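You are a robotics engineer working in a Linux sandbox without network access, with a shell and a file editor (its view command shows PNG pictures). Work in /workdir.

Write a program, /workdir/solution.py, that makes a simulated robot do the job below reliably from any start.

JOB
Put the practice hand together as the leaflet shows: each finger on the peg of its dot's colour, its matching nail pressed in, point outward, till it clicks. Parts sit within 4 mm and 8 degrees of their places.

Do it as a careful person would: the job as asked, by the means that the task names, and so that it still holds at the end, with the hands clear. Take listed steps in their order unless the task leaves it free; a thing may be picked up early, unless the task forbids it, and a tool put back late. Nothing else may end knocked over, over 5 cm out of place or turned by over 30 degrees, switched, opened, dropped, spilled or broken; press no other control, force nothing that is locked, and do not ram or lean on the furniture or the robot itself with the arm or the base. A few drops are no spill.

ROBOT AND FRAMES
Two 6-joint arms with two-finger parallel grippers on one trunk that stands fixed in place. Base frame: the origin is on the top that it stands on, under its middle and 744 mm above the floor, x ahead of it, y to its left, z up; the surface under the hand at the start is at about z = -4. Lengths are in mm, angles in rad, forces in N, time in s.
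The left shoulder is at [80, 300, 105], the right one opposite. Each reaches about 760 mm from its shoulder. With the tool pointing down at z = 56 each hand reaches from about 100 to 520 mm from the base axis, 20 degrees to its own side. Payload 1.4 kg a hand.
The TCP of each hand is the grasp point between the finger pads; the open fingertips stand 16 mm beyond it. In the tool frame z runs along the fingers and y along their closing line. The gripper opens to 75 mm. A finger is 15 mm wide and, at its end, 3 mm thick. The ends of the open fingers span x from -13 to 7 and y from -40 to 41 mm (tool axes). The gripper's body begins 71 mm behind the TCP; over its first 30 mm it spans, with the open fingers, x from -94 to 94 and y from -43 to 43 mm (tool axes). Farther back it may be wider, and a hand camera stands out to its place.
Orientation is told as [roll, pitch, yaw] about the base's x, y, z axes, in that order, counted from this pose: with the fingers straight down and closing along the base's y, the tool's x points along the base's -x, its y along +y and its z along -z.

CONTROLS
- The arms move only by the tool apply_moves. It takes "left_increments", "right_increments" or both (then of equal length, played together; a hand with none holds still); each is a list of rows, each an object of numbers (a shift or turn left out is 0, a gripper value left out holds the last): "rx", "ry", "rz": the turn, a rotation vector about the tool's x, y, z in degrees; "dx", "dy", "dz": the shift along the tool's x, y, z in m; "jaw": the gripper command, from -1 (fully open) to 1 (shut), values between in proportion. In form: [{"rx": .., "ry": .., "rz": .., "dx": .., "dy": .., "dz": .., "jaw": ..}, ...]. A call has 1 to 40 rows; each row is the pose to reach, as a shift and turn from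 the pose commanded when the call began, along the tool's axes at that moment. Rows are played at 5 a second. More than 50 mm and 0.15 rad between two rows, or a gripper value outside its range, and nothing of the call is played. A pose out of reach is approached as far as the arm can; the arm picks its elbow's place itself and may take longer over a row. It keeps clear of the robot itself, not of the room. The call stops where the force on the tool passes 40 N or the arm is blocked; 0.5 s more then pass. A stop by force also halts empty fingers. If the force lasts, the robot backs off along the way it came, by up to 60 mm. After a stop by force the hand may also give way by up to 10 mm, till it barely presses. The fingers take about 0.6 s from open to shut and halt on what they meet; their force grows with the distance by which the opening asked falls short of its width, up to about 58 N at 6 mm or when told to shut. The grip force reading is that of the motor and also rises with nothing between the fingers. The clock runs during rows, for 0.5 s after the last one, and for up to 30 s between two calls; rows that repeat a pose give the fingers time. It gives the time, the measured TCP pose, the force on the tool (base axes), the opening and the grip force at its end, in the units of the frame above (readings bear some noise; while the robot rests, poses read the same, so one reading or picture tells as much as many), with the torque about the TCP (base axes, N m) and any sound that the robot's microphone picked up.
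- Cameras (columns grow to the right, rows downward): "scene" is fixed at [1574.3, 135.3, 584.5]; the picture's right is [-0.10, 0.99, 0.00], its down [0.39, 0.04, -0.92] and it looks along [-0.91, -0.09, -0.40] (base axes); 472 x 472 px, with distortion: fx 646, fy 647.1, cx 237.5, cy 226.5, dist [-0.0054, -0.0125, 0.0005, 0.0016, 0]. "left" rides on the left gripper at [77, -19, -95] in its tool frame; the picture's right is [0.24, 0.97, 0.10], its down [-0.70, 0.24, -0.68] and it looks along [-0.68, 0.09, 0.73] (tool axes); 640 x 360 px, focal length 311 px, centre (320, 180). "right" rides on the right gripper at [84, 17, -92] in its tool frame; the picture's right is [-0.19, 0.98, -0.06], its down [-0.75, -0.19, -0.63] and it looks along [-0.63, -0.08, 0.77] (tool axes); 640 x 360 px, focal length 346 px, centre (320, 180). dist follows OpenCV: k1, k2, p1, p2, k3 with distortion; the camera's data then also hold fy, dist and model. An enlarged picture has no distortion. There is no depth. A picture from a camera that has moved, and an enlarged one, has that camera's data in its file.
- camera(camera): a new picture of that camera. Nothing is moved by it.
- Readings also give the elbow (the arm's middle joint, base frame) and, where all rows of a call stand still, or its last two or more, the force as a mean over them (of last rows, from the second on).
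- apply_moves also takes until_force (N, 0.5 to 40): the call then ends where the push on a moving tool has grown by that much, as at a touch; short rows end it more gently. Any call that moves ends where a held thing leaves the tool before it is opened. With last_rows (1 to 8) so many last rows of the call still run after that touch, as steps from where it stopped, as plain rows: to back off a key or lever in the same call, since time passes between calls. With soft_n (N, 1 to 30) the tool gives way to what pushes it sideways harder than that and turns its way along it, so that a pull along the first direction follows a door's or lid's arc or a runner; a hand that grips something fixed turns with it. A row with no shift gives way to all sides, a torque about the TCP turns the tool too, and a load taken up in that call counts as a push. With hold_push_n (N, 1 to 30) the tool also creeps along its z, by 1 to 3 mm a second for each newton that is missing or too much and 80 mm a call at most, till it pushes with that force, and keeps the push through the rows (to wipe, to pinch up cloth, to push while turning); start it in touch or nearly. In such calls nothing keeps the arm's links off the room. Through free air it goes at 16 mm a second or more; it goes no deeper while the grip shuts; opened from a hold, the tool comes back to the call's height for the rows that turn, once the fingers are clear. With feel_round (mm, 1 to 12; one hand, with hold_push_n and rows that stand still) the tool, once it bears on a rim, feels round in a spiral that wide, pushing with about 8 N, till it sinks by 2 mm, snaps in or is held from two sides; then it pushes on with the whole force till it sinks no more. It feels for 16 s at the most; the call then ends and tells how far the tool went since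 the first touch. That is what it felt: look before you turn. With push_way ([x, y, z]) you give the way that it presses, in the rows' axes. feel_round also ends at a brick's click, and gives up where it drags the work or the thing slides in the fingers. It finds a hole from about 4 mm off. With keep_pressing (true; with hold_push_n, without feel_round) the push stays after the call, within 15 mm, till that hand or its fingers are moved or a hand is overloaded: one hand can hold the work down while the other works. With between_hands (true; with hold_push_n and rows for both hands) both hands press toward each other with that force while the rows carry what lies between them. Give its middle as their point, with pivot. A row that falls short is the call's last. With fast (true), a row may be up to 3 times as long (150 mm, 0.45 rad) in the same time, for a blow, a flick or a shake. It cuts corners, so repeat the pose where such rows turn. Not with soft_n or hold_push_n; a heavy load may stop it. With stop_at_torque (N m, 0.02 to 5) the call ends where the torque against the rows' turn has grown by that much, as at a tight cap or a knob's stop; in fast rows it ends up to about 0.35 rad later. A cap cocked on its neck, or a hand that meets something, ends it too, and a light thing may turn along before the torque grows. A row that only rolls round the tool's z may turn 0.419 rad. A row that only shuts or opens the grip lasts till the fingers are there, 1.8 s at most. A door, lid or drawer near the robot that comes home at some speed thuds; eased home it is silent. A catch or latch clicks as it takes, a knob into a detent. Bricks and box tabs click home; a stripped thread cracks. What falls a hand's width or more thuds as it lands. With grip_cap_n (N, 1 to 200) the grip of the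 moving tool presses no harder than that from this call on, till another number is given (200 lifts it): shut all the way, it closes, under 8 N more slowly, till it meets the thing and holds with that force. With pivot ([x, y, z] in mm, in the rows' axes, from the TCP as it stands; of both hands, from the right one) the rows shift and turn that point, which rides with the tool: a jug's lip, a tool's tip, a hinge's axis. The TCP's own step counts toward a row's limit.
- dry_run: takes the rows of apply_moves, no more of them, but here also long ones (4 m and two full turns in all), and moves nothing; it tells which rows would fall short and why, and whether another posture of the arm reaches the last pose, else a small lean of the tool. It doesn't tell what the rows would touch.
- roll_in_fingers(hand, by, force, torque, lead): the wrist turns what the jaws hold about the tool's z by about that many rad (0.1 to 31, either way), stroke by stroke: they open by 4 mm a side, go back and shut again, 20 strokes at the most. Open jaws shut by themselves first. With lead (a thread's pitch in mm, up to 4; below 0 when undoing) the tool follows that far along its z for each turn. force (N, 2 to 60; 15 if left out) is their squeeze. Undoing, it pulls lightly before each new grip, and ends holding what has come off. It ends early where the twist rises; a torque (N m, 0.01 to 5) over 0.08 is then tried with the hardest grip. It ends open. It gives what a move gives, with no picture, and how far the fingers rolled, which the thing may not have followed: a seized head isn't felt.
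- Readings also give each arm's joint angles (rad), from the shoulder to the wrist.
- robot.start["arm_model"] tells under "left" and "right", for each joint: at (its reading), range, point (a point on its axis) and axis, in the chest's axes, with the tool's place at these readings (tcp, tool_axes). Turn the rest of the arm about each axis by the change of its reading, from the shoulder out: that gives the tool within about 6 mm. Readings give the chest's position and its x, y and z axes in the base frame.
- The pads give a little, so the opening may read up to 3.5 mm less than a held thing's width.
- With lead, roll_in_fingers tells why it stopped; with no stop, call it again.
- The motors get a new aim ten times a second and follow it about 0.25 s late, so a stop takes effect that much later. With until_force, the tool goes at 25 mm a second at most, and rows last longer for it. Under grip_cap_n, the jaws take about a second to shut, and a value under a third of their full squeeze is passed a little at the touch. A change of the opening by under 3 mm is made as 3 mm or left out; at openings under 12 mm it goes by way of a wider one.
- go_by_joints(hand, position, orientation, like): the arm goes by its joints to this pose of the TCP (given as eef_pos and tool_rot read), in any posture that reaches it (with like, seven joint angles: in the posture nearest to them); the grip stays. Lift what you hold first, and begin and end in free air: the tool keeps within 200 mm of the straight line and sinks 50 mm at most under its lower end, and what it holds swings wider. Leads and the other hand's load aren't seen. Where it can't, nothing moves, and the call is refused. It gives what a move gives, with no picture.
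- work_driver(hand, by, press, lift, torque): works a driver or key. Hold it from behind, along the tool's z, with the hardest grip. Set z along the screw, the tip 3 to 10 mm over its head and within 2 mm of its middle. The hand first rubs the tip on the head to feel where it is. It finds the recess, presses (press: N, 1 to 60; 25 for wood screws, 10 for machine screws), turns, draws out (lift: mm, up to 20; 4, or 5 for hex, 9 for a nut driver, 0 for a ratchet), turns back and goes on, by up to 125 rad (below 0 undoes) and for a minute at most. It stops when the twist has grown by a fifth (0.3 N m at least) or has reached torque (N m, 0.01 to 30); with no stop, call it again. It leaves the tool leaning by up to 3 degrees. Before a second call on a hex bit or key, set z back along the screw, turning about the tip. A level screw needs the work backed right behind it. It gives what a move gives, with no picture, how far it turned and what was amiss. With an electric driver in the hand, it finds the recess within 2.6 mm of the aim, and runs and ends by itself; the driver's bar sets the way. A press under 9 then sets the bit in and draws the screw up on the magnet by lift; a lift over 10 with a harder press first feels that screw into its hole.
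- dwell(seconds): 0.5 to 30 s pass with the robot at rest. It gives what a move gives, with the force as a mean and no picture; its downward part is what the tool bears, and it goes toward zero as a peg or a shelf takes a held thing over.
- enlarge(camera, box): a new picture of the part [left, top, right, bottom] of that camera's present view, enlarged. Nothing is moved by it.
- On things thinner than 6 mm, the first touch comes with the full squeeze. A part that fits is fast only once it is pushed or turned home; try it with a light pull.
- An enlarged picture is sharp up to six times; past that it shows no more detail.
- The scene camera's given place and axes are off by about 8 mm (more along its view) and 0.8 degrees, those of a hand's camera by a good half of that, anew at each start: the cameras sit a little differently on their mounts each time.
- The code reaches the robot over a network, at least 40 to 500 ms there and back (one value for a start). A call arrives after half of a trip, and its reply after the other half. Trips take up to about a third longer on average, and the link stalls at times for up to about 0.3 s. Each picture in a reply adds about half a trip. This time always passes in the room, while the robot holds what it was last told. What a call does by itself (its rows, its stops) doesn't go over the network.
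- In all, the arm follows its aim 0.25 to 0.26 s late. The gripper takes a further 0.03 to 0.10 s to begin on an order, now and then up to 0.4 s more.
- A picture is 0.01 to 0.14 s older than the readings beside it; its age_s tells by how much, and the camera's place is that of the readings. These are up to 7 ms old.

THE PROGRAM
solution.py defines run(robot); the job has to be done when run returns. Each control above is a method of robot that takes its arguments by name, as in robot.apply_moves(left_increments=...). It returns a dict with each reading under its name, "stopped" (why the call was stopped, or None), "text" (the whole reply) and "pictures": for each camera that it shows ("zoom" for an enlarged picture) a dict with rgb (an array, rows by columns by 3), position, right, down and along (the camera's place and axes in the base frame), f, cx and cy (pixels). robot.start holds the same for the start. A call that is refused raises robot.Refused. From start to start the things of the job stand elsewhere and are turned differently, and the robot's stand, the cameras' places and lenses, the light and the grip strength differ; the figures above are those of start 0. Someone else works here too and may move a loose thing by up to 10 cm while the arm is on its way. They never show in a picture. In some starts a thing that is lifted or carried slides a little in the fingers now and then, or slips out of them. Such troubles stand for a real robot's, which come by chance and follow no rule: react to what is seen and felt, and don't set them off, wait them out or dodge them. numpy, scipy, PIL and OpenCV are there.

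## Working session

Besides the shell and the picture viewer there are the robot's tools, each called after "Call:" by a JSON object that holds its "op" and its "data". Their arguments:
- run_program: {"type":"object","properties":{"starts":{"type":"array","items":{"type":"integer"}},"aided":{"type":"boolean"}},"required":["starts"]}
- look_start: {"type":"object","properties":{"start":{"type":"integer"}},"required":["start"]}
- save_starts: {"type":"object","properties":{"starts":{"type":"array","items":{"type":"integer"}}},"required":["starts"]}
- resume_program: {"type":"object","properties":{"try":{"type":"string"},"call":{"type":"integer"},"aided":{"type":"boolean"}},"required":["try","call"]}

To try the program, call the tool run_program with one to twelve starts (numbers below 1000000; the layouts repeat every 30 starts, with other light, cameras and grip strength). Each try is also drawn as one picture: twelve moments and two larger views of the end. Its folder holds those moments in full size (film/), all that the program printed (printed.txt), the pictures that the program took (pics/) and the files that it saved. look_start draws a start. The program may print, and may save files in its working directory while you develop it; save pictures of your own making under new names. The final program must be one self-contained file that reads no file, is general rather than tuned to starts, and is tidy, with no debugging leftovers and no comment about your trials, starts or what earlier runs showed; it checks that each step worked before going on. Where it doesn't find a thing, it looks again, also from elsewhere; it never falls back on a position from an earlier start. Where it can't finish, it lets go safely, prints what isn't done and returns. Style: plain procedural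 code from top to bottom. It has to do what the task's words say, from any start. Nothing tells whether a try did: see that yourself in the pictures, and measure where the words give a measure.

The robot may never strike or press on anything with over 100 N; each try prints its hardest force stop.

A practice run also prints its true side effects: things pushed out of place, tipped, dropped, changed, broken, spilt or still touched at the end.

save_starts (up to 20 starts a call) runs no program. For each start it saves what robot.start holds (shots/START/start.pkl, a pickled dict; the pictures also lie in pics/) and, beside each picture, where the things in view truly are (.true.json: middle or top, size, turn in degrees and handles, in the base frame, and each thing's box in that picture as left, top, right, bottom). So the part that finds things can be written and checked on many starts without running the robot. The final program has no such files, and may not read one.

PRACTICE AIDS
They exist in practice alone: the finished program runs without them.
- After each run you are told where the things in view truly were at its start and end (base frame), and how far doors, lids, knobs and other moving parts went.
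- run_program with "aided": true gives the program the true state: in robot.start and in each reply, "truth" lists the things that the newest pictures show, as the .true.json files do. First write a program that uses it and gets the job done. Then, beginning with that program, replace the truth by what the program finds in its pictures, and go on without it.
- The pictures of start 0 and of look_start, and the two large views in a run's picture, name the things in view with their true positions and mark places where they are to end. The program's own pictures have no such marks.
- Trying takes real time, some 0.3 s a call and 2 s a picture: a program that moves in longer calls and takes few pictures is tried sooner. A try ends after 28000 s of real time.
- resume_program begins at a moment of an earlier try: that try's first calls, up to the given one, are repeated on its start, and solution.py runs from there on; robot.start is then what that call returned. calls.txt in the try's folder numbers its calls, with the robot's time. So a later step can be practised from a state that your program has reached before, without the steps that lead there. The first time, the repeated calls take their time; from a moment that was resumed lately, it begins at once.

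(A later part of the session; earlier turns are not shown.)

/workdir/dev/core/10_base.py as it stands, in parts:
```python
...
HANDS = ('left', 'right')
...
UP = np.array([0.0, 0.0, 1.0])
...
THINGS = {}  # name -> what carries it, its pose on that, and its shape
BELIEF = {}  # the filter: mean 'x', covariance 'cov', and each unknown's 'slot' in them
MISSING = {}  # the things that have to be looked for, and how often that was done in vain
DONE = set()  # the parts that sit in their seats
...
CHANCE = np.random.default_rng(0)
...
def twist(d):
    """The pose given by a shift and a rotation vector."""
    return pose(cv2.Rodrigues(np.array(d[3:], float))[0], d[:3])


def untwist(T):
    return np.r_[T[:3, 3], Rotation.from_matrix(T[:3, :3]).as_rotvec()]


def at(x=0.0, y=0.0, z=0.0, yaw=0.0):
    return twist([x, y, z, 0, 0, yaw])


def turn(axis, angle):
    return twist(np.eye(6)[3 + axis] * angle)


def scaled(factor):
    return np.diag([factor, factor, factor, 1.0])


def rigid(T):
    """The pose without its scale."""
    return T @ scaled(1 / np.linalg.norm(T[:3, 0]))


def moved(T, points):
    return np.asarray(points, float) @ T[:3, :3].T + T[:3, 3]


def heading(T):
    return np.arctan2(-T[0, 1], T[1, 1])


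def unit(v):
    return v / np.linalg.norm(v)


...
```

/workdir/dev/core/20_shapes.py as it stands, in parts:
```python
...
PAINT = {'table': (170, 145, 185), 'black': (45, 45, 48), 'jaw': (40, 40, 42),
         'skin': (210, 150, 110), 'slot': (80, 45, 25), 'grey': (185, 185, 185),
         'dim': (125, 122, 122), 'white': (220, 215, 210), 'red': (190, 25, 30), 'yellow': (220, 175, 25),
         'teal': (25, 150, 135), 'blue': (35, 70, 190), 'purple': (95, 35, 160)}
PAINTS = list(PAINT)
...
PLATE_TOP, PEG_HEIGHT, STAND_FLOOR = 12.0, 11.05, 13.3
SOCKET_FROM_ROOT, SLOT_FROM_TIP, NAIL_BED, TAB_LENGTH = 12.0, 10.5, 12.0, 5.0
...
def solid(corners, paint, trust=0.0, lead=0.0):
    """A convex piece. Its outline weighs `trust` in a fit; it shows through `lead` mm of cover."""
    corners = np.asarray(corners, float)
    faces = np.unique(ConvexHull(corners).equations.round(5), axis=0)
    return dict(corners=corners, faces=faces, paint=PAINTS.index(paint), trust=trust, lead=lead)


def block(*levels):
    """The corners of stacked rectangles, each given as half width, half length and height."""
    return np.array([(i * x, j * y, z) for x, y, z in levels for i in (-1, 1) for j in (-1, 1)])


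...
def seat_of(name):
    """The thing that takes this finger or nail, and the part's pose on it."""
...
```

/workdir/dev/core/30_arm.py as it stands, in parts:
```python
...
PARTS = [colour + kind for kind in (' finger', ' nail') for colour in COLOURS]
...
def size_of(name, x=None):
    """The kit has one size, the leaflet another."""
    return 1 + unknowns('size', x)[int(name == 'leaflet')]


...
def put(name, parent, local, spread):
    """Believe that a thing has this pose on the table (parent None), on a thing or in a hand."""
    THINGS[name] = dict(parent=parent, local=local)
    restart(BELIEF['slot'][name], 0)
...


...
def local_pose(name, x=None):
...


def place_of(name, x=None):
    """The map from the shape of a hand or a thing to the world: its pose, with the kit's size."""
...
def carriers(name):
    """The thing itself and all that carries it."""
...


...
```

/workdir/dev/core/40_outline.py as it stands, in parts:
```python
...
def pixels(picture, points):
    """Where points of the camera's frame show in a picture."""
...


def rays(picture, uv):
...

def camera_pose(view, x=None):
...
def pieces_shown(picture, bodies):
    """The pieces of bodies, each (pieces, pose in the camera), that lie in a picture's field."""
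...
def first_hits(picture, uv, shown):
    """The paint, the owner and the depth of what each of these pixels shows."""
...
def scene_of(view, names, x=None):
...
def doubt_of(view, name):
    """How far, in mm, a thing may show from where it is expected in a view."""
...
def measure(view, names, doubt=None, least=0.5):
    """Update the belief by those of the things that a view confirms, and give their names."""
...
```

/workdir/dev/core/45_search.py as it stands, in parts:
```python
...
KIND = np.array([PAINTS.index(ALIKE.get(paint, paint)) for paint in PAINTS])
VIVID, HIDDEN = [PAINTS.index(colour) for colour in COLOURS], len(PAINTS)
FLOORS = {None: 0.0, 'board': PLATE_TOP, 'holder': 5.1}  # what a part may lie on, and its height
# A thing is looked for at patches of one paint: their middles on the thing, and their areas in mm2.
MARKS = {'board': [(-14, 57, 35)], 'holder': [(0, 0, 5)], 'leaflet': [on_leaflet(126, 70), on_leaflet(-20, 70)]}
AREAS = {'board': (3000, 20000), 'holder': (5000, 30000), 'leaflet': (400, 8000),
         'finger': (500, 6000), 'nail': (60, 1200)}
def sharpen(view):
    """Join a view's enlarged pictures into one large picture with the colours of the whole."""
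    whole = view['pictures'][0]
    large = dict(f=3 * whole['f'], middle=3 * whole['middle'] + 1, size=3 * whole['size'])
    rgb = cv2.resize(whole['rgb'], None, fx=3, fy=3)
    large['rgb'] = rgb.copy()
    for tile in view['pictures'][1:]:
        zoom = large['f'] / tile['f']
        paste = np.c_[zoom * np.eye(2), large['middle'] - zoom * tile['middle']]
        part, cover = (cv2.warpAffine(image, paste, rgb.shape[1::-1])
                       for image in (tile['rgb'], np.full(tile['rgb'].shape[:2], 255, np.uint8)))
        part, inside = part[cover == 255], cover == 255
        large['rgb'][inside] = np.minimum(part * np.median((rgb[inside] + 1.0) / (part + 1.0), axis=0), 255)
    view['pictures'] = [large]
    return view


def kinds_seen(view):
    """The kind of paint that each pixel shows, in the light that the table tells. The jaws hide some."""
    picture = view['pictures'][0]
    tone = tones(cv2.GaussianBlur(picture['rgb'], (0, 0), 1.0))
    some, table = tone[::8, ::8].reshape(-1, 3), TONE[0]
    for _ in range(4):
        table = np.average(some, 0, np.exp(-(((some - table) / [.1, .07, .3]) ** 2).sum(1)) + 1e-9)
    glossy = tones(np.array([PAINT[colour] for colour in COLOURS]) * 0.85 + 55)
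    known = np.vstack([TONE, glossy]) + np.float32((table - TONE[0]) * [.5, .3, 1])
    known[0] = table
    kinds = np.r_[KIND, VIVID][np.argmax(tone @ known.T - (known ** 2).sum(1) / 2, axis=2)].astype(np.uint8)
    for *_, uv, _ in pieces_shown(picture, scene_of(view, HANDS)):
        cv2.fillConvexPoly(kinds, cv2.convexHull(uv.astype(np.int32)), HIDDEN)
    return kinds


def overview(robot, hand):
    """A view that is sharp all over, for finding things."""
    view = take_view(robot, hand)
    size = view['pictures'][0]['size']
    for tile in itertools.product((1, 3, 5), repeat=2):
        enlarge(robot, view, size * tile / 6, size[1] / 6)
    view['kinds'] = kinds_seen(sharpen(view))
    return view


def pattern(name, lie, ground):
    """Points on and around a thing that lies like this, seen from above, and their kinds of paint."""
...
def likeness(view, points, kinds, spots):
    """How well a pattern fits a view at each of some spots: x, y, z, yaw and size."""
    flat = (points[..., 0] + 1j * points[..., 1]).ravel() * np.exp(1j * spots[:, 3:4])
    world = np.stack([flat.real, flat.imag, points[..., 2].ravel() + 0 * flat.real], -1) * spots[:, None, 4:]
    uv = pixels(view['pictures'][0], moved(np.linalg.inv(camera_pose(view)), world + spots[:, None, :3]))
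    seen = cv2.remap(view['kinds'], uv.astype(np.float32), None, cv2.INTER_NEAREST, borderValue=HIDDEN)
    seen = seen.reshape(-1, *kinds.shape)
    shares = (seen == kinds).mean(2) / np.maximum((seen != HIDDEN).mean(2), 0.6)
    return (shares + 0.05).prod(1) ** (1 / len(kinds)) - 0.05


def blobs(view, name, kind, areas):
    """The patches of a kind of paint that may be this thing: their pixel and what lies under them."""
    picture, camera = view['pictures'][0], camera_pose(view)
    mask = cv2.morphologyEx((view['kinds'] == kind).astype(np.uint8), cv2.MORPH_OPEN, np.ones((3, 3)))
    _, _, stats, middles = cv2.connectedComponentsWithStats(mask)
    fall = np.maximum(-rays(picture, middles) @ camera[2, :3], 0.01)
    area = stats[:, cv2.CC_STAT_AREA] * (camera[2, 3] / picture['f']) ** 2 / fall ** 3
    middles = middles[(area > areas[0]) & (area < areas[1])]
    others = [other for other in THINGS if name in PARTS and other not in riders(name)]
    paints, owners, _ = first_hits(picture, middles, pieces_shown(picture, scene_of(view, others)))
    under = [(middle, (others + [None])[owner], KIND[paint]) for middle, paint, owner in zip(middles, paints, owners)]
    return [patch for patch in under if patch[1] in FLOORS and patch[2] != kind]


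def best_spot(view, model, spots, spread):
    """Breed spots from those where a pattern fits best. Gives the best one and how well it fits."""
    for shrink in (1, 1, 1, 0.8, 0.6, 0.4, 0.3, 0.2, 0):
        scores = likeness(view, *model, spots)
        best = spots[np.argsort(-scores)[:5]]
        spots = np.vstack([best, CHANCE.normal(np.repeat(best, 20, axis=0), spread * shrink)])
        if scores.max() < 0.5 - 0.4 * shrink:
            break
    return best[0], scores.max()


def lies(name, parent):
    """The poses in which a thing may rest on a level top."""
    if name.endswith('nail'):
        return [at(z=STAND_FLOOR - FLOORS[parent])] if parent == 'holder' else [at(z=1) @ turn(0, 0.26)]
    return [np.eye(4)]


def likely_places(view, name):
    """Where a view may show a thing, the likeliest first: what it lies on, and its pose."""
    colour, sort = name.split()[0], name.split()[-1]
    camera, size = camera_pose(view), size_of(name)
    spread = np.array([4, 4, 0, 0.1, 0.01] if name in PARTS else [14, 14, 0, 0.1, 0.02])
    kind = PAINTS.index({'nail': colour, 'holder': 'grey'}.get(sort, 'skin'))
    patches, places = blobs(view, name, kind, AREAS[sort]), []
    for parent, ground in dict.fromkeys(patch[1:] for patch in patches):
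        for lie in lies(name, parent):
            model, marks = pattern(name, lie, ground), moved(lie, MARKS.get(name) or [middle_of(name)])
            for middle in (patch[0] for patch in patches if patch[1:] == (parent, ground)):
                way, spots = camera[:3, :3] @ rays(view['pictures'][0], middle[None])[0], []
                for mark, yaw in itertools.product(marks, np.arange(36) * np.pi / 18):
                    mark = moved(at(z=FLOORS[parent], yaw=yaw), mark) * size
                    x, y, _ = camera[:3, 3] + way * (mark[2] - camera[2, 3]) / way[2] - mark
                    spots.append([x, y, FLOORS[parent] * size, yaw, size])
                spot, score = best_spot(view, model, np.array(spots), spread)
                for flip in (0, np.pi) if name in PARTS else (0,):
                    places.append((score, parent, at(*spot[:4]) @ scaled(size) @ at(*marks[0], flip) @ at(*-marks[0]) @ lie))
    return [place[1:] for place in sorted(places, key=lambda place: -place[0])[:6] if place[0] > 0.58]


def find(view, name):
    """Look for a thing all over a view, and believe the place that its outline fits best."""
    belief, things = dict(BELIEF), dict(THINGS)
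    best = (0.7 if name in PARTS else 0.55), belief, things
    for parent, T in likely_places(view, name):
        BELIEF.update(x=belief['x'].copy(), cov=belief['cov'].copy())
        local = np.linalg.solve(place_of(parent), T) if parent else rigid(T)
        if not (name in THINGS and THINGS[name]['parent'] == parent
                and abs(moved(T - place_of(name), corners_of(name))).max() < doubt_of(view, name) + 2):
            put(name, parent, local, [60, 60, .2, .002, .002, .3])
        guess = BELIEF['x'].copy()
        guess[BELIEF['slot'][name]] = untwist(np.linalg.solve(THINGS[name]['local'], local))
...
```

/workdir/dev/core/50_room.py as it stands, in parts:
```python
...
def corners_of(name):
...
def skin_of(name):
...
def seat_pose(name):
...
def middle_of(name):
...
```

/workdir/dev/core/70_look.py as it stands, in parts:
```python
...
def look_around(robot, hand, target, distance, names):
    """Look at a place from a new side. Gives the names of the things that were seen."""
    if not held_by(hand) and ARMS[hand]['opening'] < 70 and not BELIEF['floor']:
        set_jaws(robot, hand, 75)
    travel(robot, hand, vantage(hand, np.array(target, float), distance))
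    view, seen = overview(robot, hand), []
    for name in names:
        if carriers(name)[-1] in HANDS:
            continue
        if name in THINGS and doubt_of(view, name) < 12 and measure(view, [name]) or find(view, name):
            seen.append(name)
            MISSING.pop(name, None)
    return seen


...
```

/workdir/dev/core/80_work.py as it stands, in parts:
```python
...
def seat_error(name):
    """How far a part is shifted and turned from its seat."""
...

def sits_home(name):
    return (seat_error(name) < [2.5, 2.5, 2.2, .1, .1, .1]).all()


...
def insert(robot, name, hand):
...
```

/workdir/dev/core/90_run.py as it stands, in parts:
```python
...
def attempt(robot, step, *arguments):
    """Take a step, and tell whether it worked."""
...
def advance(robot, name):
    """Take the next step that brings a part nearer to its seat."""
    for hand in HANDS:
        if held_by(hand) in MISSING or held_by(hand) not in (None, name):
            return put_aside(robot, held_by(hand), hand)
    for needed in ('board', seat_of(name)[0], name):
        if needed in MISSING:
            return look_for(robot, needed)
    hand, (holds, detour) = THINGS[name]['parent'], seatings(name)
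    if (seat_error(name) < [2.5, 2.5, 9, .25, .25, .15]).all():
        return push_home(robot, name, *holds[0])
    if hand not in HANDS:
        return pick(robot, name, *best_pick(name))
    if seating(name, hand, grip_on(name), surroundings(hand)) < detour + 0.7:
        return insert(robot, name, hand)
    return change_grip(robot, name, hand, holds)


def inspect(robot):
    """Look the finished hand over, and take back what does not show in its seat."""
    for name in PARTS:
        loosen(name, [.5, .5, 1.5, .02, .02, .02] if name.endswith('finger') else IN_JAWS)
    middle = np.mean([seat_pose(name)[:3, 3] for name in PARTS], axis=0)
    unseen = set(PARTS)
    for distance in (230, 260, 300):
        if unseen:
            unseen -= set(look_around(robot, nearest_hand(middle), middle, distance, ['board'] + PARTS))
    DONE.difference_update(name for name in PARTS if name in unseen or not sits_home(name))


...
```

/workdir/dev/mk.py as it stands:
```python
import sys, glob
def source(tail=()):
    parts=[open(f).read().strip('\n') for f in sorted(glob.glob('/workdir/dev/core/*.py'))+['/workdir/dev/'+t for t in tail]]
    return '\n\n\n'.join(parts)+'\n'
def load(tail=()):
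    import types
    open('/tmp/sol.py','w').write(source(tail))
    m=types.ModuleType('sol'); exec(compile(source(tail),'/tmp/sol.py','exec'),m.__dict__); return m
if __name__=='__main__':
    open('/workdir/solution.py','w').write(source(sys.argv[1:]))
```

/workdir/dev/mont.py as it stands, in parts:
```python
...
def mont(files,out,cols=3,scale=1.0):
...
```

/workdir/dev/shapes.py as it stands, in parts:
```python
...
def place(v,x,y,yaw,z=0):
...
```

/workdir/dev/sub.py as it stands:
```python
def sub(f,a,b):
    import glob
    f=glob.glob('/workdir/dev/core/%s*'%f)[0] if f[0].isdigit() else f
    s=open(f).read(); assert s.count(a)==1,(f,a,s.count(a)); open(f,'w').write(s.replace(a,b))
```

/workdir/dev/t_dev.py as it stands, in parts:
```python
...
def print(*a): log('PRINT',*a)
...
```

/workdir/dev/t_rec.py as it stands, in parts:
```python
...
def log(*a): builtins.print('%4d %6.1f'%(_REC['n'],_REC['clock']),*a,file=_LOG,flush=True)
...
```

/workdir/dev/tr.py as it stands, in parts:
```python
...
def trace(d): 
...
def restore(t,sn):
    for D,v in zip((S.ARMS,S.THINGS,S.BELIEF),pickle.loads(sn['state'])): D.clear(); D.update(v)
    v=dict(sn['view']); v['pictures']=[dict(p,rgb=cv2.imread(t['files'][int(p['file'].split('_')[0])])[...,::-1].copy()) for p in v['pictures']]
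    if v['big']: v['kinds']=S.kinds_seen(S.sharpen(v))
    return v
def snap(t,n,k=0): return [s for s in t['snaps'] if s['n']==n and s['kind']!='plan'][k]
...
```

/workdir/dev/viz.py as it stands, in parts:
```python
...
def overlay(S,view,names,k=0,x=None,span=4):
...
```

```bash
cd /workdir/dev && python3 - <<'E'
from sub import sub
sub('45','''    view['pictures'] = [large]
    return view
''','''    view['pictures'] = [large]
    view['kinds'] = kinds_seen(view)
    return view
''')
sub('45','''    view['kinds'] = kinds_seen(sharpen(view))
    return view
''','''    return sharpen(view)
''')
sub('45','''    for *_, uv, _ in pieces_shown(picture, scene_of(view, HANDS)):
        cv2.fillConvexPoly(kinds, cv2.convexHull(uv.astype(np.int32)), HIDDEN)
    return kinds
''','''    return blot_out(view, kinds, HANDS, KIND)


def blot_out(view, kinds, names, which, border=1):
    """A copy of a view's kinds of paint in which the pieces of some kinds of these things are hidden."""
    picture, cover = view['pictures'][0], np.zeros_like(kinds)
    for _, piece, _, uv, depth in pieces_shown(picture, scene_of(view, names)):
        if KIND[piece['paint']] in which:
            hull = cv2.convexHull(np.clip(uv, -20000, 20000).astype(np.int32))
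            cv2.fillConvexPoly(cover, hull, 1)
            cv2.polylines(cover, [hull], True, 1, int(2 * border * picture['f'] / max(depth.mean(), 100)) + 1)
    return np.where((cover > 0) & np.isin(kinds, which), HIDDEN, kinds).astype(np.uint8)


def kinds_at(view, uv):
    return cv2.remap(view['kinds'], uv.astype(np.float32), None, cv2.INTER_NEAREST, borderValue=HIDDEN)
''')
sub('45','''    seen = cv2.remap(view['kinds'], uv.astype(np.float32), None, cv2.INTER_NEAREST, borderValue=HIDDEN)
    seen = seen.reshape(-1, *kinds.shape)
''','''    seen = kinds_at(view, uv).reshape(-1, *kinds.shape)
''')
sub('45','''FLOORS = {''','''ON_TABLE, FALLEN = [60, 60, .2, .002, .002, .3], [60, 60, .5, .05, .1, .3]  # how unsure a new find's pose is
FLOORS = {''')
s=open('core/45_search.py').read()
a=s.index('def blobs('); b=s.index('def best_spot('); c=s.index('def lies(')
s=s[:a]+'''def blobs(view, name, kind, areas):
    """The patches of a kind of paint that may be this thing: their pixel, and the thing and paint under them."""
    picture, camera = view['pictures'][0], camera_pose(view)
    mask = cv2.morphologyEx((view['kinds'] == kind).astype(np.uint8), cv2.MORPH_OPEN, np.ones((3, 3)))
    _, _, stats, middles = cv2.connectedComponentsWithStats(mask)
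    fall = np.maximum(-rays(picture, middles) @ camera[2, :3], 0.01)
    area = stats[:, cv2.CC_STAT_AREA] * (camera[2, 3] / picture['f']) ** 2 / fall ** 3
    middles = middles[(area > areas[0]) & (area < areas[1])]
    floors = [floor for floor in FLOORS if floor in THINGS and name in PARTS]
    plates = [(pieces[:1], T) for pieces, T in scene_of(view, floors)]
    paints, owners, _ = first_hits(picture, middles, pieces_shown(picture, plates))
    return [(middle, (floors + [None])[owner], KIND[paint]) for middle, paint, owner in zip(middles, paints, owners)]


'''+s[b:c]+'''def lies(name, parent):
    """The poses in which a thing may rest on a level top, the usual one first."""
    if name not in PARTS:
        return [np.eye(4)]
    if name.endswith('finger'):
        tumbles = [turn(1, quarters * np.pi / 2) for quarters in range(4)]
    else:
        tumbles = [turn(0, 0.26)] + [turn(1, roll) for roll in (np.pi, 0.72, -0.72, np.pi / 2, -np.pi / 2)]
    rests = [at(z=-moved(T, skin_of(name))[:, 2].min()) @ T for T in tumbles]
    return [at(z=STAND_FLOOR - FLOORS[parent])] * (parent == 'holder') + rests


def likely_places(view, name, fallen):
    """Where a view may show a thing, the likeliest first: what it lies on, its pose, and how unsure that is."""
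    colour, sort = name.split()[0], name.split()[-1]
    camera, size = camera_pose(view), size_of(name)
    spread = np.array([4, 4, 0, 0.1, 0.01] if name in PARTS else [14, 14, 0, 0.1, 0.02])
    kind = PAINTS.index({'nail': colour, 'holder': 'grey'}.get(sort, 'skin'))
    if fallen:
        known = [other for other in THINGS if not MISSING.keys() & carriers(other)]
        view = dict(view, kinds=blot_out(view, view['kinds'], known, [kind, PAINTS.index('skin')], 2))
    patches, places = blobs(view, name, kind, AREAS[sort]), []
    for parent, ground in dict.fromkeys(patch[1:] for patch in patches):
        for number, lie in enumerate(lies(name, parent)[:None if fallen else 1]):
            model, marks = pattern(name, lie, ground), moved(lie, MARKS.get(name) or [middle_of(name)])
            doubt = np.multiply(FALLEN, [1, 1, 6, 3, 3, 1]) if fallen and parent else FALLEN if number else ON_TABLE
            for middle in (patch[0] for patch in patches if patch[1:] == (parent, ground)):
                way, spots = camera[:3, :3] @ rays(view['pictures'][0], middle[None])[0], []
                for mark, yaw in itertools.product(marks, np.arange(36) * np.pi / 18):
                    mark = moved(at(z=FLOORS[parent], yaw=yaw), mark) * size
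                    x, y, _ = camera[:3, 3] + way * (mark[2] - camera[2, 3]) / way[2] - mark
                    spots.append([x, y, FLOORS[parent] * size, yaw, size])
                spot, score = best_spot(view, model, np.array(spots), spread)
                for flip in (0, np.pi) if name in PARTS else (0,):
                    T = at(*spot[:4]) @ scaled(size) @ at(*marks[0], flip) @ at(*-marks[0]) @ lie
                    places.append((score, parent, T, doubt))
    places = sorted((place for place in places if place[0] > (0.45 if fallen else 0.58)), key=lambda place: -place[0])
    places = [place[1:] for place in places[:20 if fallen else 6]]
    if fallen and seat_of(name)[0] in THINGS:
        places.append((seat_of(name)[0], seat_pose(name) @ scaled(size), [.5, .5, 3, .03, .03, .03]))
    return places


def places_in_jaws(name):
    """How a held part may sit now: as believed, or squared up between the jaws, by its width or its height."""
    hand, local = THINGS[name]['parent'], local_pose(name)
    middle, along = moved(local, middle_of(name) * size_of(name) + 2.5 * UP * name.endswith('nail')), local[:3, 1]
    pivot = middle + along * (along @ ((0, 0, 11) - middle))
    poses = [local]
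    for axis in np.vstack([local[:3, ::2].T, -local[:3, ::2].T]):
        if axis[1] > 0.3:
            square = unit(np.cross(axis, (0, 1, 0)) + 1e-9) * np.arccos(min(axis[1], 1))
            poses += [twist([*pivot * (1, 0, 1), 0, swing, 0]) @ twist([0, 0, 0, *square]) @ at(*-pivot) @ local
                      for swing in (0, -0.35, 0.35)]
    return [(hand, place_of(hand) @ T @ scaled(size_of(name)), [4, .7, 4, .1, .15, .08]) for T in poses]


def misfit(view, name, x):
    """How much of a thing shows other paints than it should. The paint of a finger's dot counts most."""
    picture, bodies = view['pictures'][0], scene_of(view, dict.fromkeys([name, *HANDS, *THINGS]), x)
    corners = pixels(picture, moved(bodies[0][1], corners_of(name)))
    uv = np.stack(np.meshgrid(*np.linspace(corners.min(0), corners.max(0), 90).T), -1)
    paint, owner, _ = first_hits(picture, uv.reshape(-1, 2), pieces_shown(picture, bodies))
    seen = kinds_at(view, uv).ravel()
    own = (owner == 0) & (seen != HIDDEN)
    dot = (np.isin(paint, VIVID) | np.isin(seen, VIVID)) * name.endswith('finger')
    return ((seen != KIND[paint]) * (1 + 4 * dot))[own].sum() / max(own.sum(), 1)


def choose(view, name, places, least):
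    """Fit a thing to a view from each of some places, and believe the best fit if it is good enough."""
    belief, things = dict(BELIEF), dict(THINGS)
    best = least, belief, things
    for parent, T, spread in places:
        BELIEF.update(x=belief['x'].copy(), cov=belief['cov'].copy())
        local = rigid(np.linalg.solve(place_of(parent), T) if parent else T)
        if not (name not in MISSING and THINGS[name]['parent'] == parent not in HANDS
                and abs(moved(T - place_of(name), corners_of(name))).max() < doubt_of(view, name) + 2):
            put(name, parent, local, spread)
        guess = BELIEF['x'].copy()
        guess[BELIEF['slot'][name]] = untwist(np.linalg.solve(THINGS[name]['local'], local))
        x, cov, shares = fit(view, [name], 5 if name in PARTS else 20, guess)
        score = shares.get(name, 0) - (misfit(view, name, x) if name in PARTS else 0)
        if score > best[0]:
            best = score, dict(x=x, cov=cov), dict(THINGS)
        THINGS.clear()
        THINGS.update(things)
    BELIEF.update(best[1])
    THINGS.update(best[2])
    return best[2] is not things


def find(view, name):
    """Look for a thing all over a view. A part that has gone missing may lie any way up."""
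    fallen = name in PARTS and name in MISSING and (name in THINGS or MISSING[name] > 2)
    return choose(view, name, likely_places(view, name, fallen), 0.55)
'''
open('core/45_search.py','w').write(s)
sub('70',"measure(view, [name]) or find(view, name):","measure(view, [name])\n                or (name in MISSING or name not in DONE) and find(view, name)):")
sub('70',"        if name in THINGS and doubt_of","        if (name in THINGS and doubt_of")
sub('90','''    for name in PARTS:
        patience = PATIENCE
        while name not in DONE and patience > 0:
            patience -= 1 if attempt(robot, advance, name) else 4
        if name not in DONE:
            return False
    return True
''','''    patience = dict.fromkeys(PARTS, PATIENCE)
    while len(DONE) < len(PARTS):
        name = next(part for part in PARTS if part not in DONE)
        if patience[name] <= 0:
            return False
        patience[name] -= 1 if attempt(robot, advance, name) else 4
        DONE.difference_update([part for part in DONE if not stands_in_seat(part)])
    return True
''')
sub('90',"    if (seat_error(name) < [2.5, 2.5, 9, .25, .25, .15]).all():","    if stands_in_seat(name):")
sub('80','''def sits_home(name):''','''def stands_in_seat(name):
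    return (seat_error(name) < [3, 3, 9, .25, .25, .15]).all()


def sits_home(name):''')
E
cat > td.py <<'E'
# finder on the drop tests
import tr,sys,time,re,numpy as np,cv2,viz,os
from mont import mont
S=tr.S; ims=[]
d6=lambda T:S.untwist(T)*[1,1,1,57.3,57.3,57.3]
mf,ft=S.misfit,S.fit; L=[]
def fit(*a): r=ft(*a); L.append([list(r[2].values())[0] if r[2] else 0]); return r
def misfit(v,n,x):
    m=mf(v,n,x); T=S.rigid(S.place_of(n,x)); L[-1]+=[m,np.degrees(np.arctan2(-T[2,0],T[2,2])),np.degrees(S.heading(T))]; return m
for d in sys.argv[1:]:
    t=tr.trace(d); log=open(f'/workdir/runs/{d}/log.txt').read().split('\n')
    for i,l in enumerate(log):
        if 'DROPPED' not in l: continue
        w=l.split(); n=int(w[0]); name=w[3]+' '+w[4]; tt=eval(next(x for x in log[i:] if 'TRUTH' in x).split('TRUTH')[1])
        if os.environ.get('ONLY') and str(n) not in os.environ['ONLY'].split(): continue
        v=tr.restore(t,tr.snap(t,n)); S.fit=ft; S.measure(v,['board','holder']); S.MISSING.clear(); S.MISSING[name]=1
        for o in list(S.THINGS):
            if o!=name and any('DROPPED '+o in x for x in log[:i]): del S.THINGS[o]
        S.fit,S.misfit=fit,misfit; L.clear(); t0=time.time(); r=S.find(v,name); T=S.rigid(S.place_of(name)); L.sort(key=lambda a:a[1]-a[0])
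        U=[]
        for a in L:
            if not any(abs((a[2]-b[2]+180)%360-180)<20 and abs((a[3]-b[3]+180)%360-180)<20 for b in U): U.append(a)
        print(n,name[:2]+w[4][0],'T',tt['tilt'],int(tt['yaw']),int(r),(S.moved(T,S.middle_of(name))[:2]-tt['centre'][:2]).round(),'%.0fs'%(time.time()-t0),' | '.join('%d-%d r%d y%d'%(a[0]*100,a[1]*100,a[2],a[3]) for a in U[:3]))
        u=S.pixels(v['pictures'][0],S.moved(np.linalg.inv(S.camera_pose(v)),np.array(tt['centre'])+[0,0,7])); k=110 if 'nail' in name else 220
        ims.append(cv2.resize(cv2.getRectSubPix(viz.overlay(S,v,[name]),(2*k,2*k),tuple(map(float,u))),(220,220),interpolation=cv2.INTER_AREA))
mont(ims,'/workdir/pics/m%s.png'%d[-2:],7)
E
sed -i "s/v\['kinds'\]=S.kinds_seen(S.sharpen(v))/S.sharpen(v)/" tr.py; cd ..; export OMP_NUM_THREADS=1; (python3 dev/td.py 018_start13 >/tmp/a.txt 2>&1 & sleep 1; python3 dev/td.py 018_start22 >/tmp/b.txt 2>&1; wait); cat /tmp/a.txt /tmp/b.txt
```

```text
167 ten T 180 127 1 [-4. -3.] 2s 98-14 r-179 y-53 | 98-24 r0 y-55 | 47-15 r83 y-55
179 ten T 180 127 1 [-3. -3.] 2s 100-9 r178 y-53 | 94-19 r0 y-51 | 75-18 r32 y-50
208 bln T 180 139 1 [-4. -3.] 2s 97-18 r179 y-41 | 98-27 r0 y-41 | 98-27 r-20 y-41
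219 bln T 180 139 1 [-3. -3.] 2s 94-15 r179 y-41 | 97-24 r0 y-41 | 72-24 r38 y-44
247 yen T 90 -69 0 [-84.  23.] 2s 55-24 r95 y-138 | 72-43 r84 y44 | 0-0 r0 y94
258 yen T 90 -69 0 [-84.  23.] 2s 64-24 r94 y-137 | 73-46 r86 y44 | 24-66 r-41 y-137
286 pun T 44 145 1 [-5. -4.] 2s 100-1 r-42 y145 | 100-7 r-116 y144 | 60-15 r42 y-37
298 pun T 44 145 1 [-5. -4.] 1s 96-3 r-41 y145 | 87-3 r41 y146 | 47-10 r-40 y-40
326 ren T 180 -72 1 [-5. -3.] 2s 100-10 r-172 y107 | 97-17 r26 y108 | 97-17 r0 y104
337 ren T 180 -72 1 [-5. -3.] 2s 94-10 r-165 y107 | 97-15 r-5 y106 | 97-16 r18 y108
367 tef T 0 160 1 [-4. -4.] 2s 98-6 r0 y159 | 98-24 r179 y159 | 56-25 r-179 y-18
379 tef T 0 160 1 [-4. -4.] 1s 98-3 r0 y159 | 99-14 r179 y159 | 63-20 r-179 y-18
408 blf T 0 -174 1 [-4. -6.] 2s 100-5 r0 y-174 | 99-22 r-177 y-173 | 74-24 r178 y3
420 blf T 0 -174 0 [ -40. -106.] 1s 68-19 r-179 y156 | 43-16 r-179 y-16 | 53-28 r-179 y-173
449 yef T 0 136 1 [-3. -5.] 2s 96-2 r0 y135 | 86-19 r-175 y-173 | 86-25 r-179 y135
461 yef T 0 136 1 [-3. -4.] 2s 99-4 r0 y135 | 78-4 r177 y157 | 91-23 r-176 y-173
490 puf T 74 -102 1 [-4. -4.] 2s 96-1 r-75 y-92 | 67-9 r-147 y-88 | 44-8 r177 y86
501 puf T 74 -102 1 [-4. -4.] 2s 98-1 r-74 y-92 | 61-10 r-150 y-89 | 48-7 r178 y85
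530 ref T 0 -71 1 [-5. -3.] 3s 96-1 r0 y-70 | 86-26 r179 y-71 | 33-14 r179 y-96
542 ref T 0 -71 1 [-5. -3.] 2s 96-2 r0 y-70 | 98-19 r-179 y-72 | 44-15 r179 y81
154 ten T 180 86 1 [-9.  2.] 2s 100-34 r179 y-93 | 96-45 r-32 y-94 | 80-46 r0 y-89
165 ten T 180 86 1 [-8.  2.] 2s 97-41 r179 y-93 | 95-51 r-29 y-95 | 84-52 r0 y-91
197 bln T 180 -55 1 [-7.  2.] 2s 92-9 r179 y124 | 92-19 r-22 y123 | 90-19 r20 y125
208 bln T 180 -55 1 [-7.  2.] 2s 90-12 r179 y124 | 74-23 r36 y128 | 69-22 r-41 y125
236 yen T 39 5 1 [-9.  1.] 1s 100-3 r-39 y5 | 77-5 r37 y5 | 54-19 r0 y3
247 yen T 39 5 1 [-8.  0.] 1s 100-5 r-39 y5 | 70-14 r39 y-165 | 53-17 r46 y7
281 pun T 180 -23 1 [-8.  2.] 2s 89-32 r-177 y156 | 85-42 r0 y160 | 79-42 r-38 y157
293 pun T 180 -23 0 [91. 10.] 0s 0-0 r0 y-18
321 ren T 15 -37 1 [-9.  1.] 2s 100-4 r-6 y-37 | 84-14 r168 y-39 | 45-13 r59 y149
332 ren T 15 -37 1 [-9.  1.] 2s 100-3 r0 y-37 | 80-12 r178 y-37 | 44-1 r-92 y-29
363 tef T 90 31 0 [ 24. -41.] 1s 60-9 r176 y-61 | 53-13 r179 y121 | 43-7 r-90 y-63
374 tef T 90 31 1 [-9.  2.] 2s 68-8 r178 y-61 | 53-8 r-87 y-63 | 50-13 r179 y121
402 blf T 90 65 1 [-10.   4.] 0s 65-8 r173 y157 | 27-11 r-179 y-23 | 0-0 r0 y-88
414 blf T 90 65 1 [-9.  4.] 1s 73-7 r173 y157 | 57-12 r179 y-26 | 0-147 r0 y-88
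443 yef T 0 104 1 [-8.  3.] 2s 99-2 r0 y104 | 83-26 r-178 y104 | 52-7 r-177 y157
454 yef T 0 104 1 [-8.  1.] 2s 98-2 r0 y104 | 91-24 r179 y104 | 71-4 r-173 y156
483 puf T 0 -10 1 [-8.  1.] 2s 99-2 r0 y-10 | 91-32 r-179 y-9 | 60-7 r-89 y154
495 puf T 0 -10 1 [-8.  1.] 2s 98-3 r0 y-10 | 78-1 r-179 y-19 | 64-3 r179 y156
524 ref T 0 -4 1 [-8.  1.] 1s 98-3 r0 y-4 | 100-20 r-179 y-3 | 39-24 r-117 y-11
535 ref T 0 -4 1 [-9.  1.] 2s 96-4 r0 y-4 | 99-19 r-179 y-3 | 52-10 r-179 y-59
```

```bash
cd /workdir && python3 dev/mont.py 1 1 pics/m13.png pics/m22.png
```

```text
(no output)
```

View /workdir/pics/m.png

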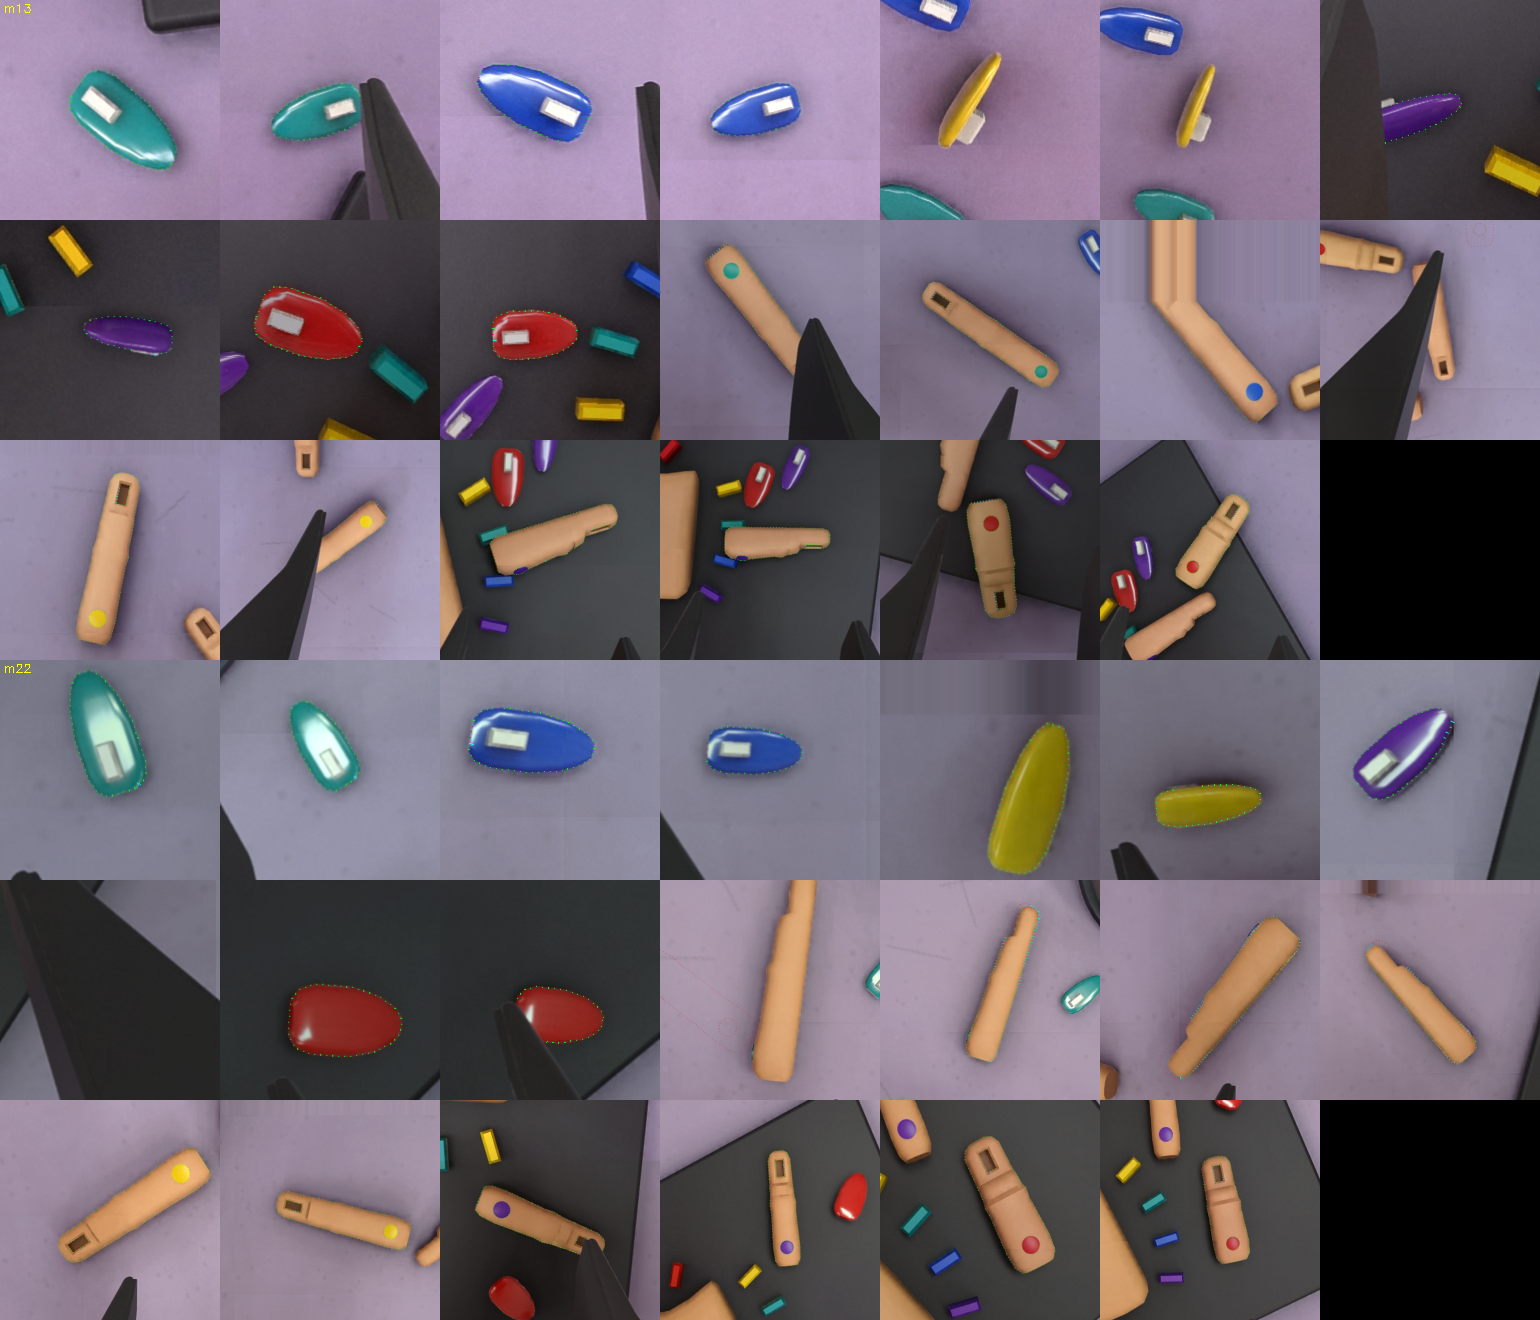

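```bash
cd /workdir/dev && python3 - <<'E'
from sub import sub
sub('20',"'dim': (125, 122, 122), 'white': (220, 215, 210), ","'dim': (125, 122, 122), 'white': (220, 215, 210), 'tab': (220, 215, 210),\n         ")
sub('20',"solid(block((1.4, 3.9, 0), (2, 4.5, TAB_LENGTH)), 'white')","solid(block((1.4, 3.9, 0), (2, 4.5, 1.2), (2, 4.5, TAB_LENGTH)), 'tab', .4)")
sub('40',"    return np.c_[rows, paint[2]][keep]","    keep &= (paint[0] != PAINTS.index('tab')) | (owner[2] == owner[0])\n    return np.c_[rows, paint[2]][keep]")
sub('45',"'white': 'grey', ","'white': 'grey', 'tab': 'grey', ")
sub('45',"""    picks = [CHANCE.choice(np.flatnonzero(usable & (groups == group)), 80) for group in np.unique(groups[usable])]
""","""    usable &= paint != PAINTS.index('tab')
    members = [np.flatnonzero(usable & (groups == group)) for group in np.unique(groups)]
    picks = [CHANCE.choice(group, 80) for group in members if len(group) * step ** 2 > 120]
""")
sub('45',"""    floors = [floor for floor in FLOORS if floor in THINGS and name in PARTS]
    plates = [(pieces[:1], T) for pieces, T in scene_of(view, floors)]
    paints, owners, _ = first_hits(picture, middles, pieces_shown(picture, plates))
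    return [(middle, (floors + [None])[owner], KIND[paint]) for middle, paint, owner in zip(middles, paints, owners)]
""","""    large = [other for other in THINGS if other not in PARTS and name in PARTS]
    plates = [(pieces[:1], T) for pieces, T in scene_of(view, large)]
    paints, owners, _ = first_hits(picture, middles, pieces_shown(picture, plates))
    patches = [(middle, (large + [None])[owner], KIND[paint]) for middle, paint, owner in zip(middles, paints, owners)]
    return [patch for patch in patches if patch[1] in FLOORS]
""")
sub('45','''The paint of a finger's dot counts most."""''','''A dot or a tab counts most, a glare least."""''')
sub('45',"""    dot = (np.isin(paint, VIVID) | np.isin(seen, VIVID)) * name.endswith('finger')
    return ((seen != KIND[paint]) * (1 + 4 * dot))[own].sum() / max(own.sum(), 1)""","""    if name.endswith('finger'):
        weight = np.where(np.isin(paint, VIVID) | np.isin(seen, VIVID), 5, 1)
    else:
        weight = np.where(np.isin(seen, VIVID), 2, 0.6 * np.isin(paint, VIVID))
    return ((seen != KIND[paint]) * weight)[own].sum() / max(own.sum(), 1)""")
sub('45',"        if score > best[0]:","        if score > best[0] and shares.get(name, 0) > least:")
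sub('45',"    best = least, belief, things","    best = least - 0.2, belief, things")
sub('45',"likely_places(view, name, fallen), 0.55)","likely_places(view, name, fallen), 0.8 if fallen else 0.7 if name in PARTS else 0.55)")
sub('80',"places_in_jaws(name), 0.4)","places_in_jaws(name), 0.55)")
E
cd ..; export OMP_NUM_THREADS=1; (python3 dev/td.py 018_start13 >/tmp/a.txt 2>&1 & sleep 1; python3 dev/td.py 018_start22 >/tmp/b.txt 2>&1; wait); cat /tmp/a.txt /tmp/b.txt | sed -E 's/\[[^]]*\] .s//; s/\|[^|]*$//'
```

```text
167 ten T 180 127 1  98-8 r-179 y-53 | 98-15 r0 y-55 
179 ten T 180 127 1  98-5 r177 y-53 | 94-11 r0 y-51 
208 bln T 180 139 1  98-10 r-179 y-41 | 98-16 r21 y-41 
219 bln T 180 139 1  96-8 r179 y-41 | 97-15 r0 y-41 
247 yen T 90 -69 0  0-0 r0 y94 | 27-37 r-179 y-141 
258 yen T 90 -69 0  61-13 r93 y-139 | 61-14 r-92 y42 
286 pun T 44 145 1  100-1 r-42 y145 | 96-1 r61 y148 
298 pun T 44 145 1  100-1 r-42 y145 | 90-2 r41 y146 
326 ren T 180 -72 1  99-5 r-173 y107 | 97-10 r26 y108 
337 ren T 180 -72 1  95-4 r-174 y108 | 97-9 r-3 y106 
367 tef T 0 160 1  98-6 r0 y159 | 98-24 r179 y159 
379 tef T 0 160 1  98-3 r0 y159 | 100-14 r179 y159 
408 blf T 0 -174 1  100-5 r0 y-174 | 99-22 r-177 y-173 
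420 blf T 0 -174 1  93-1 r0 y-173 | 69-20 r0 y160 
449 yef T 0 136 1  96-2 r0 y135 | 86-25 r-179 y135 
461 yef T 0 136 1  99-4 r0 y135 | 91-23 r-176 y-173 
490 puf T 74 -102 1  96-1 r-75 y-92 | 66-5 r-89 y-20 
501 puf T 74 -102 1  98-1 r-75 y-92 | 69-10 r-149 y-89 
530 ref T 0 -71 1  96-1 r0 y-70 | 86-26 r179 y-71 
542 ref T 0 -71 1  95-2 r0 y-70 | 98-19 r-179 y-72 
154 ten T 180 86 1  93-20 r179 y-93 | 96-27 r-32 y-94 
165 ten T 180 86 1  87-23 r179 y-93 | 87-31 r-30 y-95 
197 bln T 180 -55 1  93-5 r179 y124 | 92-11 r-21 y123 
208 bln T 180 -55 1  91-7 r179 y124 | 73-13 r0 y125 
236 yen T 39 5 1  100-2 r-39 y5 | 75-3 r37 y5 
247 yen T 39 5 1  100-2 r-39 y5 | 51-5 r40 y-179 
281 pun T 180 -23 1  84-16 r-177 y156 | 85-25 r0 y160 
293 pun T 180 -23 0  0-0 r0 y-18
321 ren T 15 -37 1  100-2 r-6 y-37 | 48-5 r-37 y-42 
332 ren T 15 -37 1  100-1 r0 y-37 | 78-16 r-179 y-36 
363 tef T 90 31 1  92-3 r91 y-59 | 59-9 r176 y-61 
374 tef T 90 31 1  87-3 r91 y-59 | 66-8 r178 y-61 
402 blf T 90 65 1  90-3 r-86 y154 | 65-8 r173 y157 
414 blf T 90 65 1  83-3 r-86 y154 | 72-7 r173 y157 
443 yef T 0 104 1  99-2 r0 y104 | 91-2 r-90 y154 
454 yef T 0 104 1  98-2 r0 y104 | 91-24 r179 y104 
483 puf T 0 -10 1  99-2 r0 y-10 | 91-32 r-179 y-9 
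495 puf T 0 -10 1  98-3 r0 y-10 | 81-2 r-90 y-21 
524 ref T 0 -4 1  98-3 r0 y-4 | 98-20 r-179 y-3 
535 ref T 0 -4 1  97-4 r0 y-4 | 99-19 r-179 y-3 
```

```bash
cd /workdir/dev && python3 - <<'E'
from sub import sub
sub('45','''A dot or a tab counts most, a glare least."""''','''A finger's dot counts most."""''')
sub('45',"""    if name.endswith('finger'):
        weight = np.where(np.isin(paint, VIVID) | np.isin(seen, VIVID), 5, 1)
    else:
        weight = np.where(np.isin(seen, VIVID), 2, 0.6 * np.isin(paint, VIVID))
""","""    weight = np.where(np.isin(paint, VIVID) | np.isin(seen, VIVID), *((5, 1) if name.endswith('finger') else (2, 0)))
""")
sub('45',"""        score = shares.get(name, 0) - (misfit(view, name, x) if name in PARTS else 0)
        if score > best[0] and shares.get(name, 0) > least:
            best = score,""","""        wrong = misfit(view, name, x) if name in PARTS else 0
        if shares.get(name, 0) > max(least, best[0] + wrong) and (wrong < 0.18 or name.endswith('nail')):
            best = shares[name] - wrong,""")
sub('45',"    best = least - 0.2, belief, things","    best = -np.inf, belief, things")
E
cat > /tmp/e.py <<'E'
import sys; sys.path.insert(0,'/workdir/dev')
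import tr,numpy as np,cv2,viz
from mont import mont
S=tr.S; ims=[]
t=tr.trace('018_start13'); name='yellow nail'
for n in (247,258):
  for lie,yaw in((4,-159),(5,-159)):
    v=tr.restore(t,tr.snap(t,n)); S.measure(v,['board','holder']); S.MISSING[name]=1
    L=S.lies(name,None)[lie]; m=S.moved(L,S.middle_of(name))
    pl=[(None,S.at(234,54,0,np.radians(yaw+d))@S.scaled(S.size_of(name))@S.at(-m[0],-m[1])@L,S.FALLEN) for d in(0,180)]
    print(S.choose(v,name,pl,0.1),S.fit(v,[name],1)[2],S.misfit(v,name,None),np.degrees(S.heading(S.place_of(name))),[(p[0].round(),p[1]) for p in S.blobs(v,name,S.PAINTS.index('yellow'),(30,1200))])
    u=S.pixels(v['pictures'][0],S.moved(np.linalg.inv(S.camera_pose(v)),[234,54,7])); print(u)
    c=lambda im:cv2.resize(cv2.getRectSubPix(im,(140,140),tuple(map(float,u.round()+.5))),(280,280),interpolation=cv2.INTER_NEAREST)
    ims.append(c(viz.overlay(S,v,[name])))
  ims.append(c(np.uint8(list(S.PAINT.values())+[(0,0,0)])[v['kinds']][...,::-1].copy()))
mont(ims,'/workdir/pics/m.png',3)
E
python3 /tmp/e.py
```

```text
True {'yellow nail': np.float64(0.7150837988826814)} 0.3543201607501674 42.5045148654272 [(array([981., 677.]), None)]
[987.13 672.71]
True {'yellow nail': np.float64(0.8260869565217388)} 0.3789392774788624 -141.63476005988605 [(array([981., 677.]), None)]
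[987.22 672.85]
True {'yellow nail': np.float64(0.6129032258064516)} 0.47198838896952106 -139.97951843129803 [(array([993., 606.]), None), (array([1579.,  772.]), None)]
[995.21 601.  ]
True {'yellow nail': np.float64(0.5503355704697986)} 0.5243732590529248 -141.28720614483743 [(array([993., 606.]), None), (array([1579.,  772.]), None)]
[995.11 601.  ]
```

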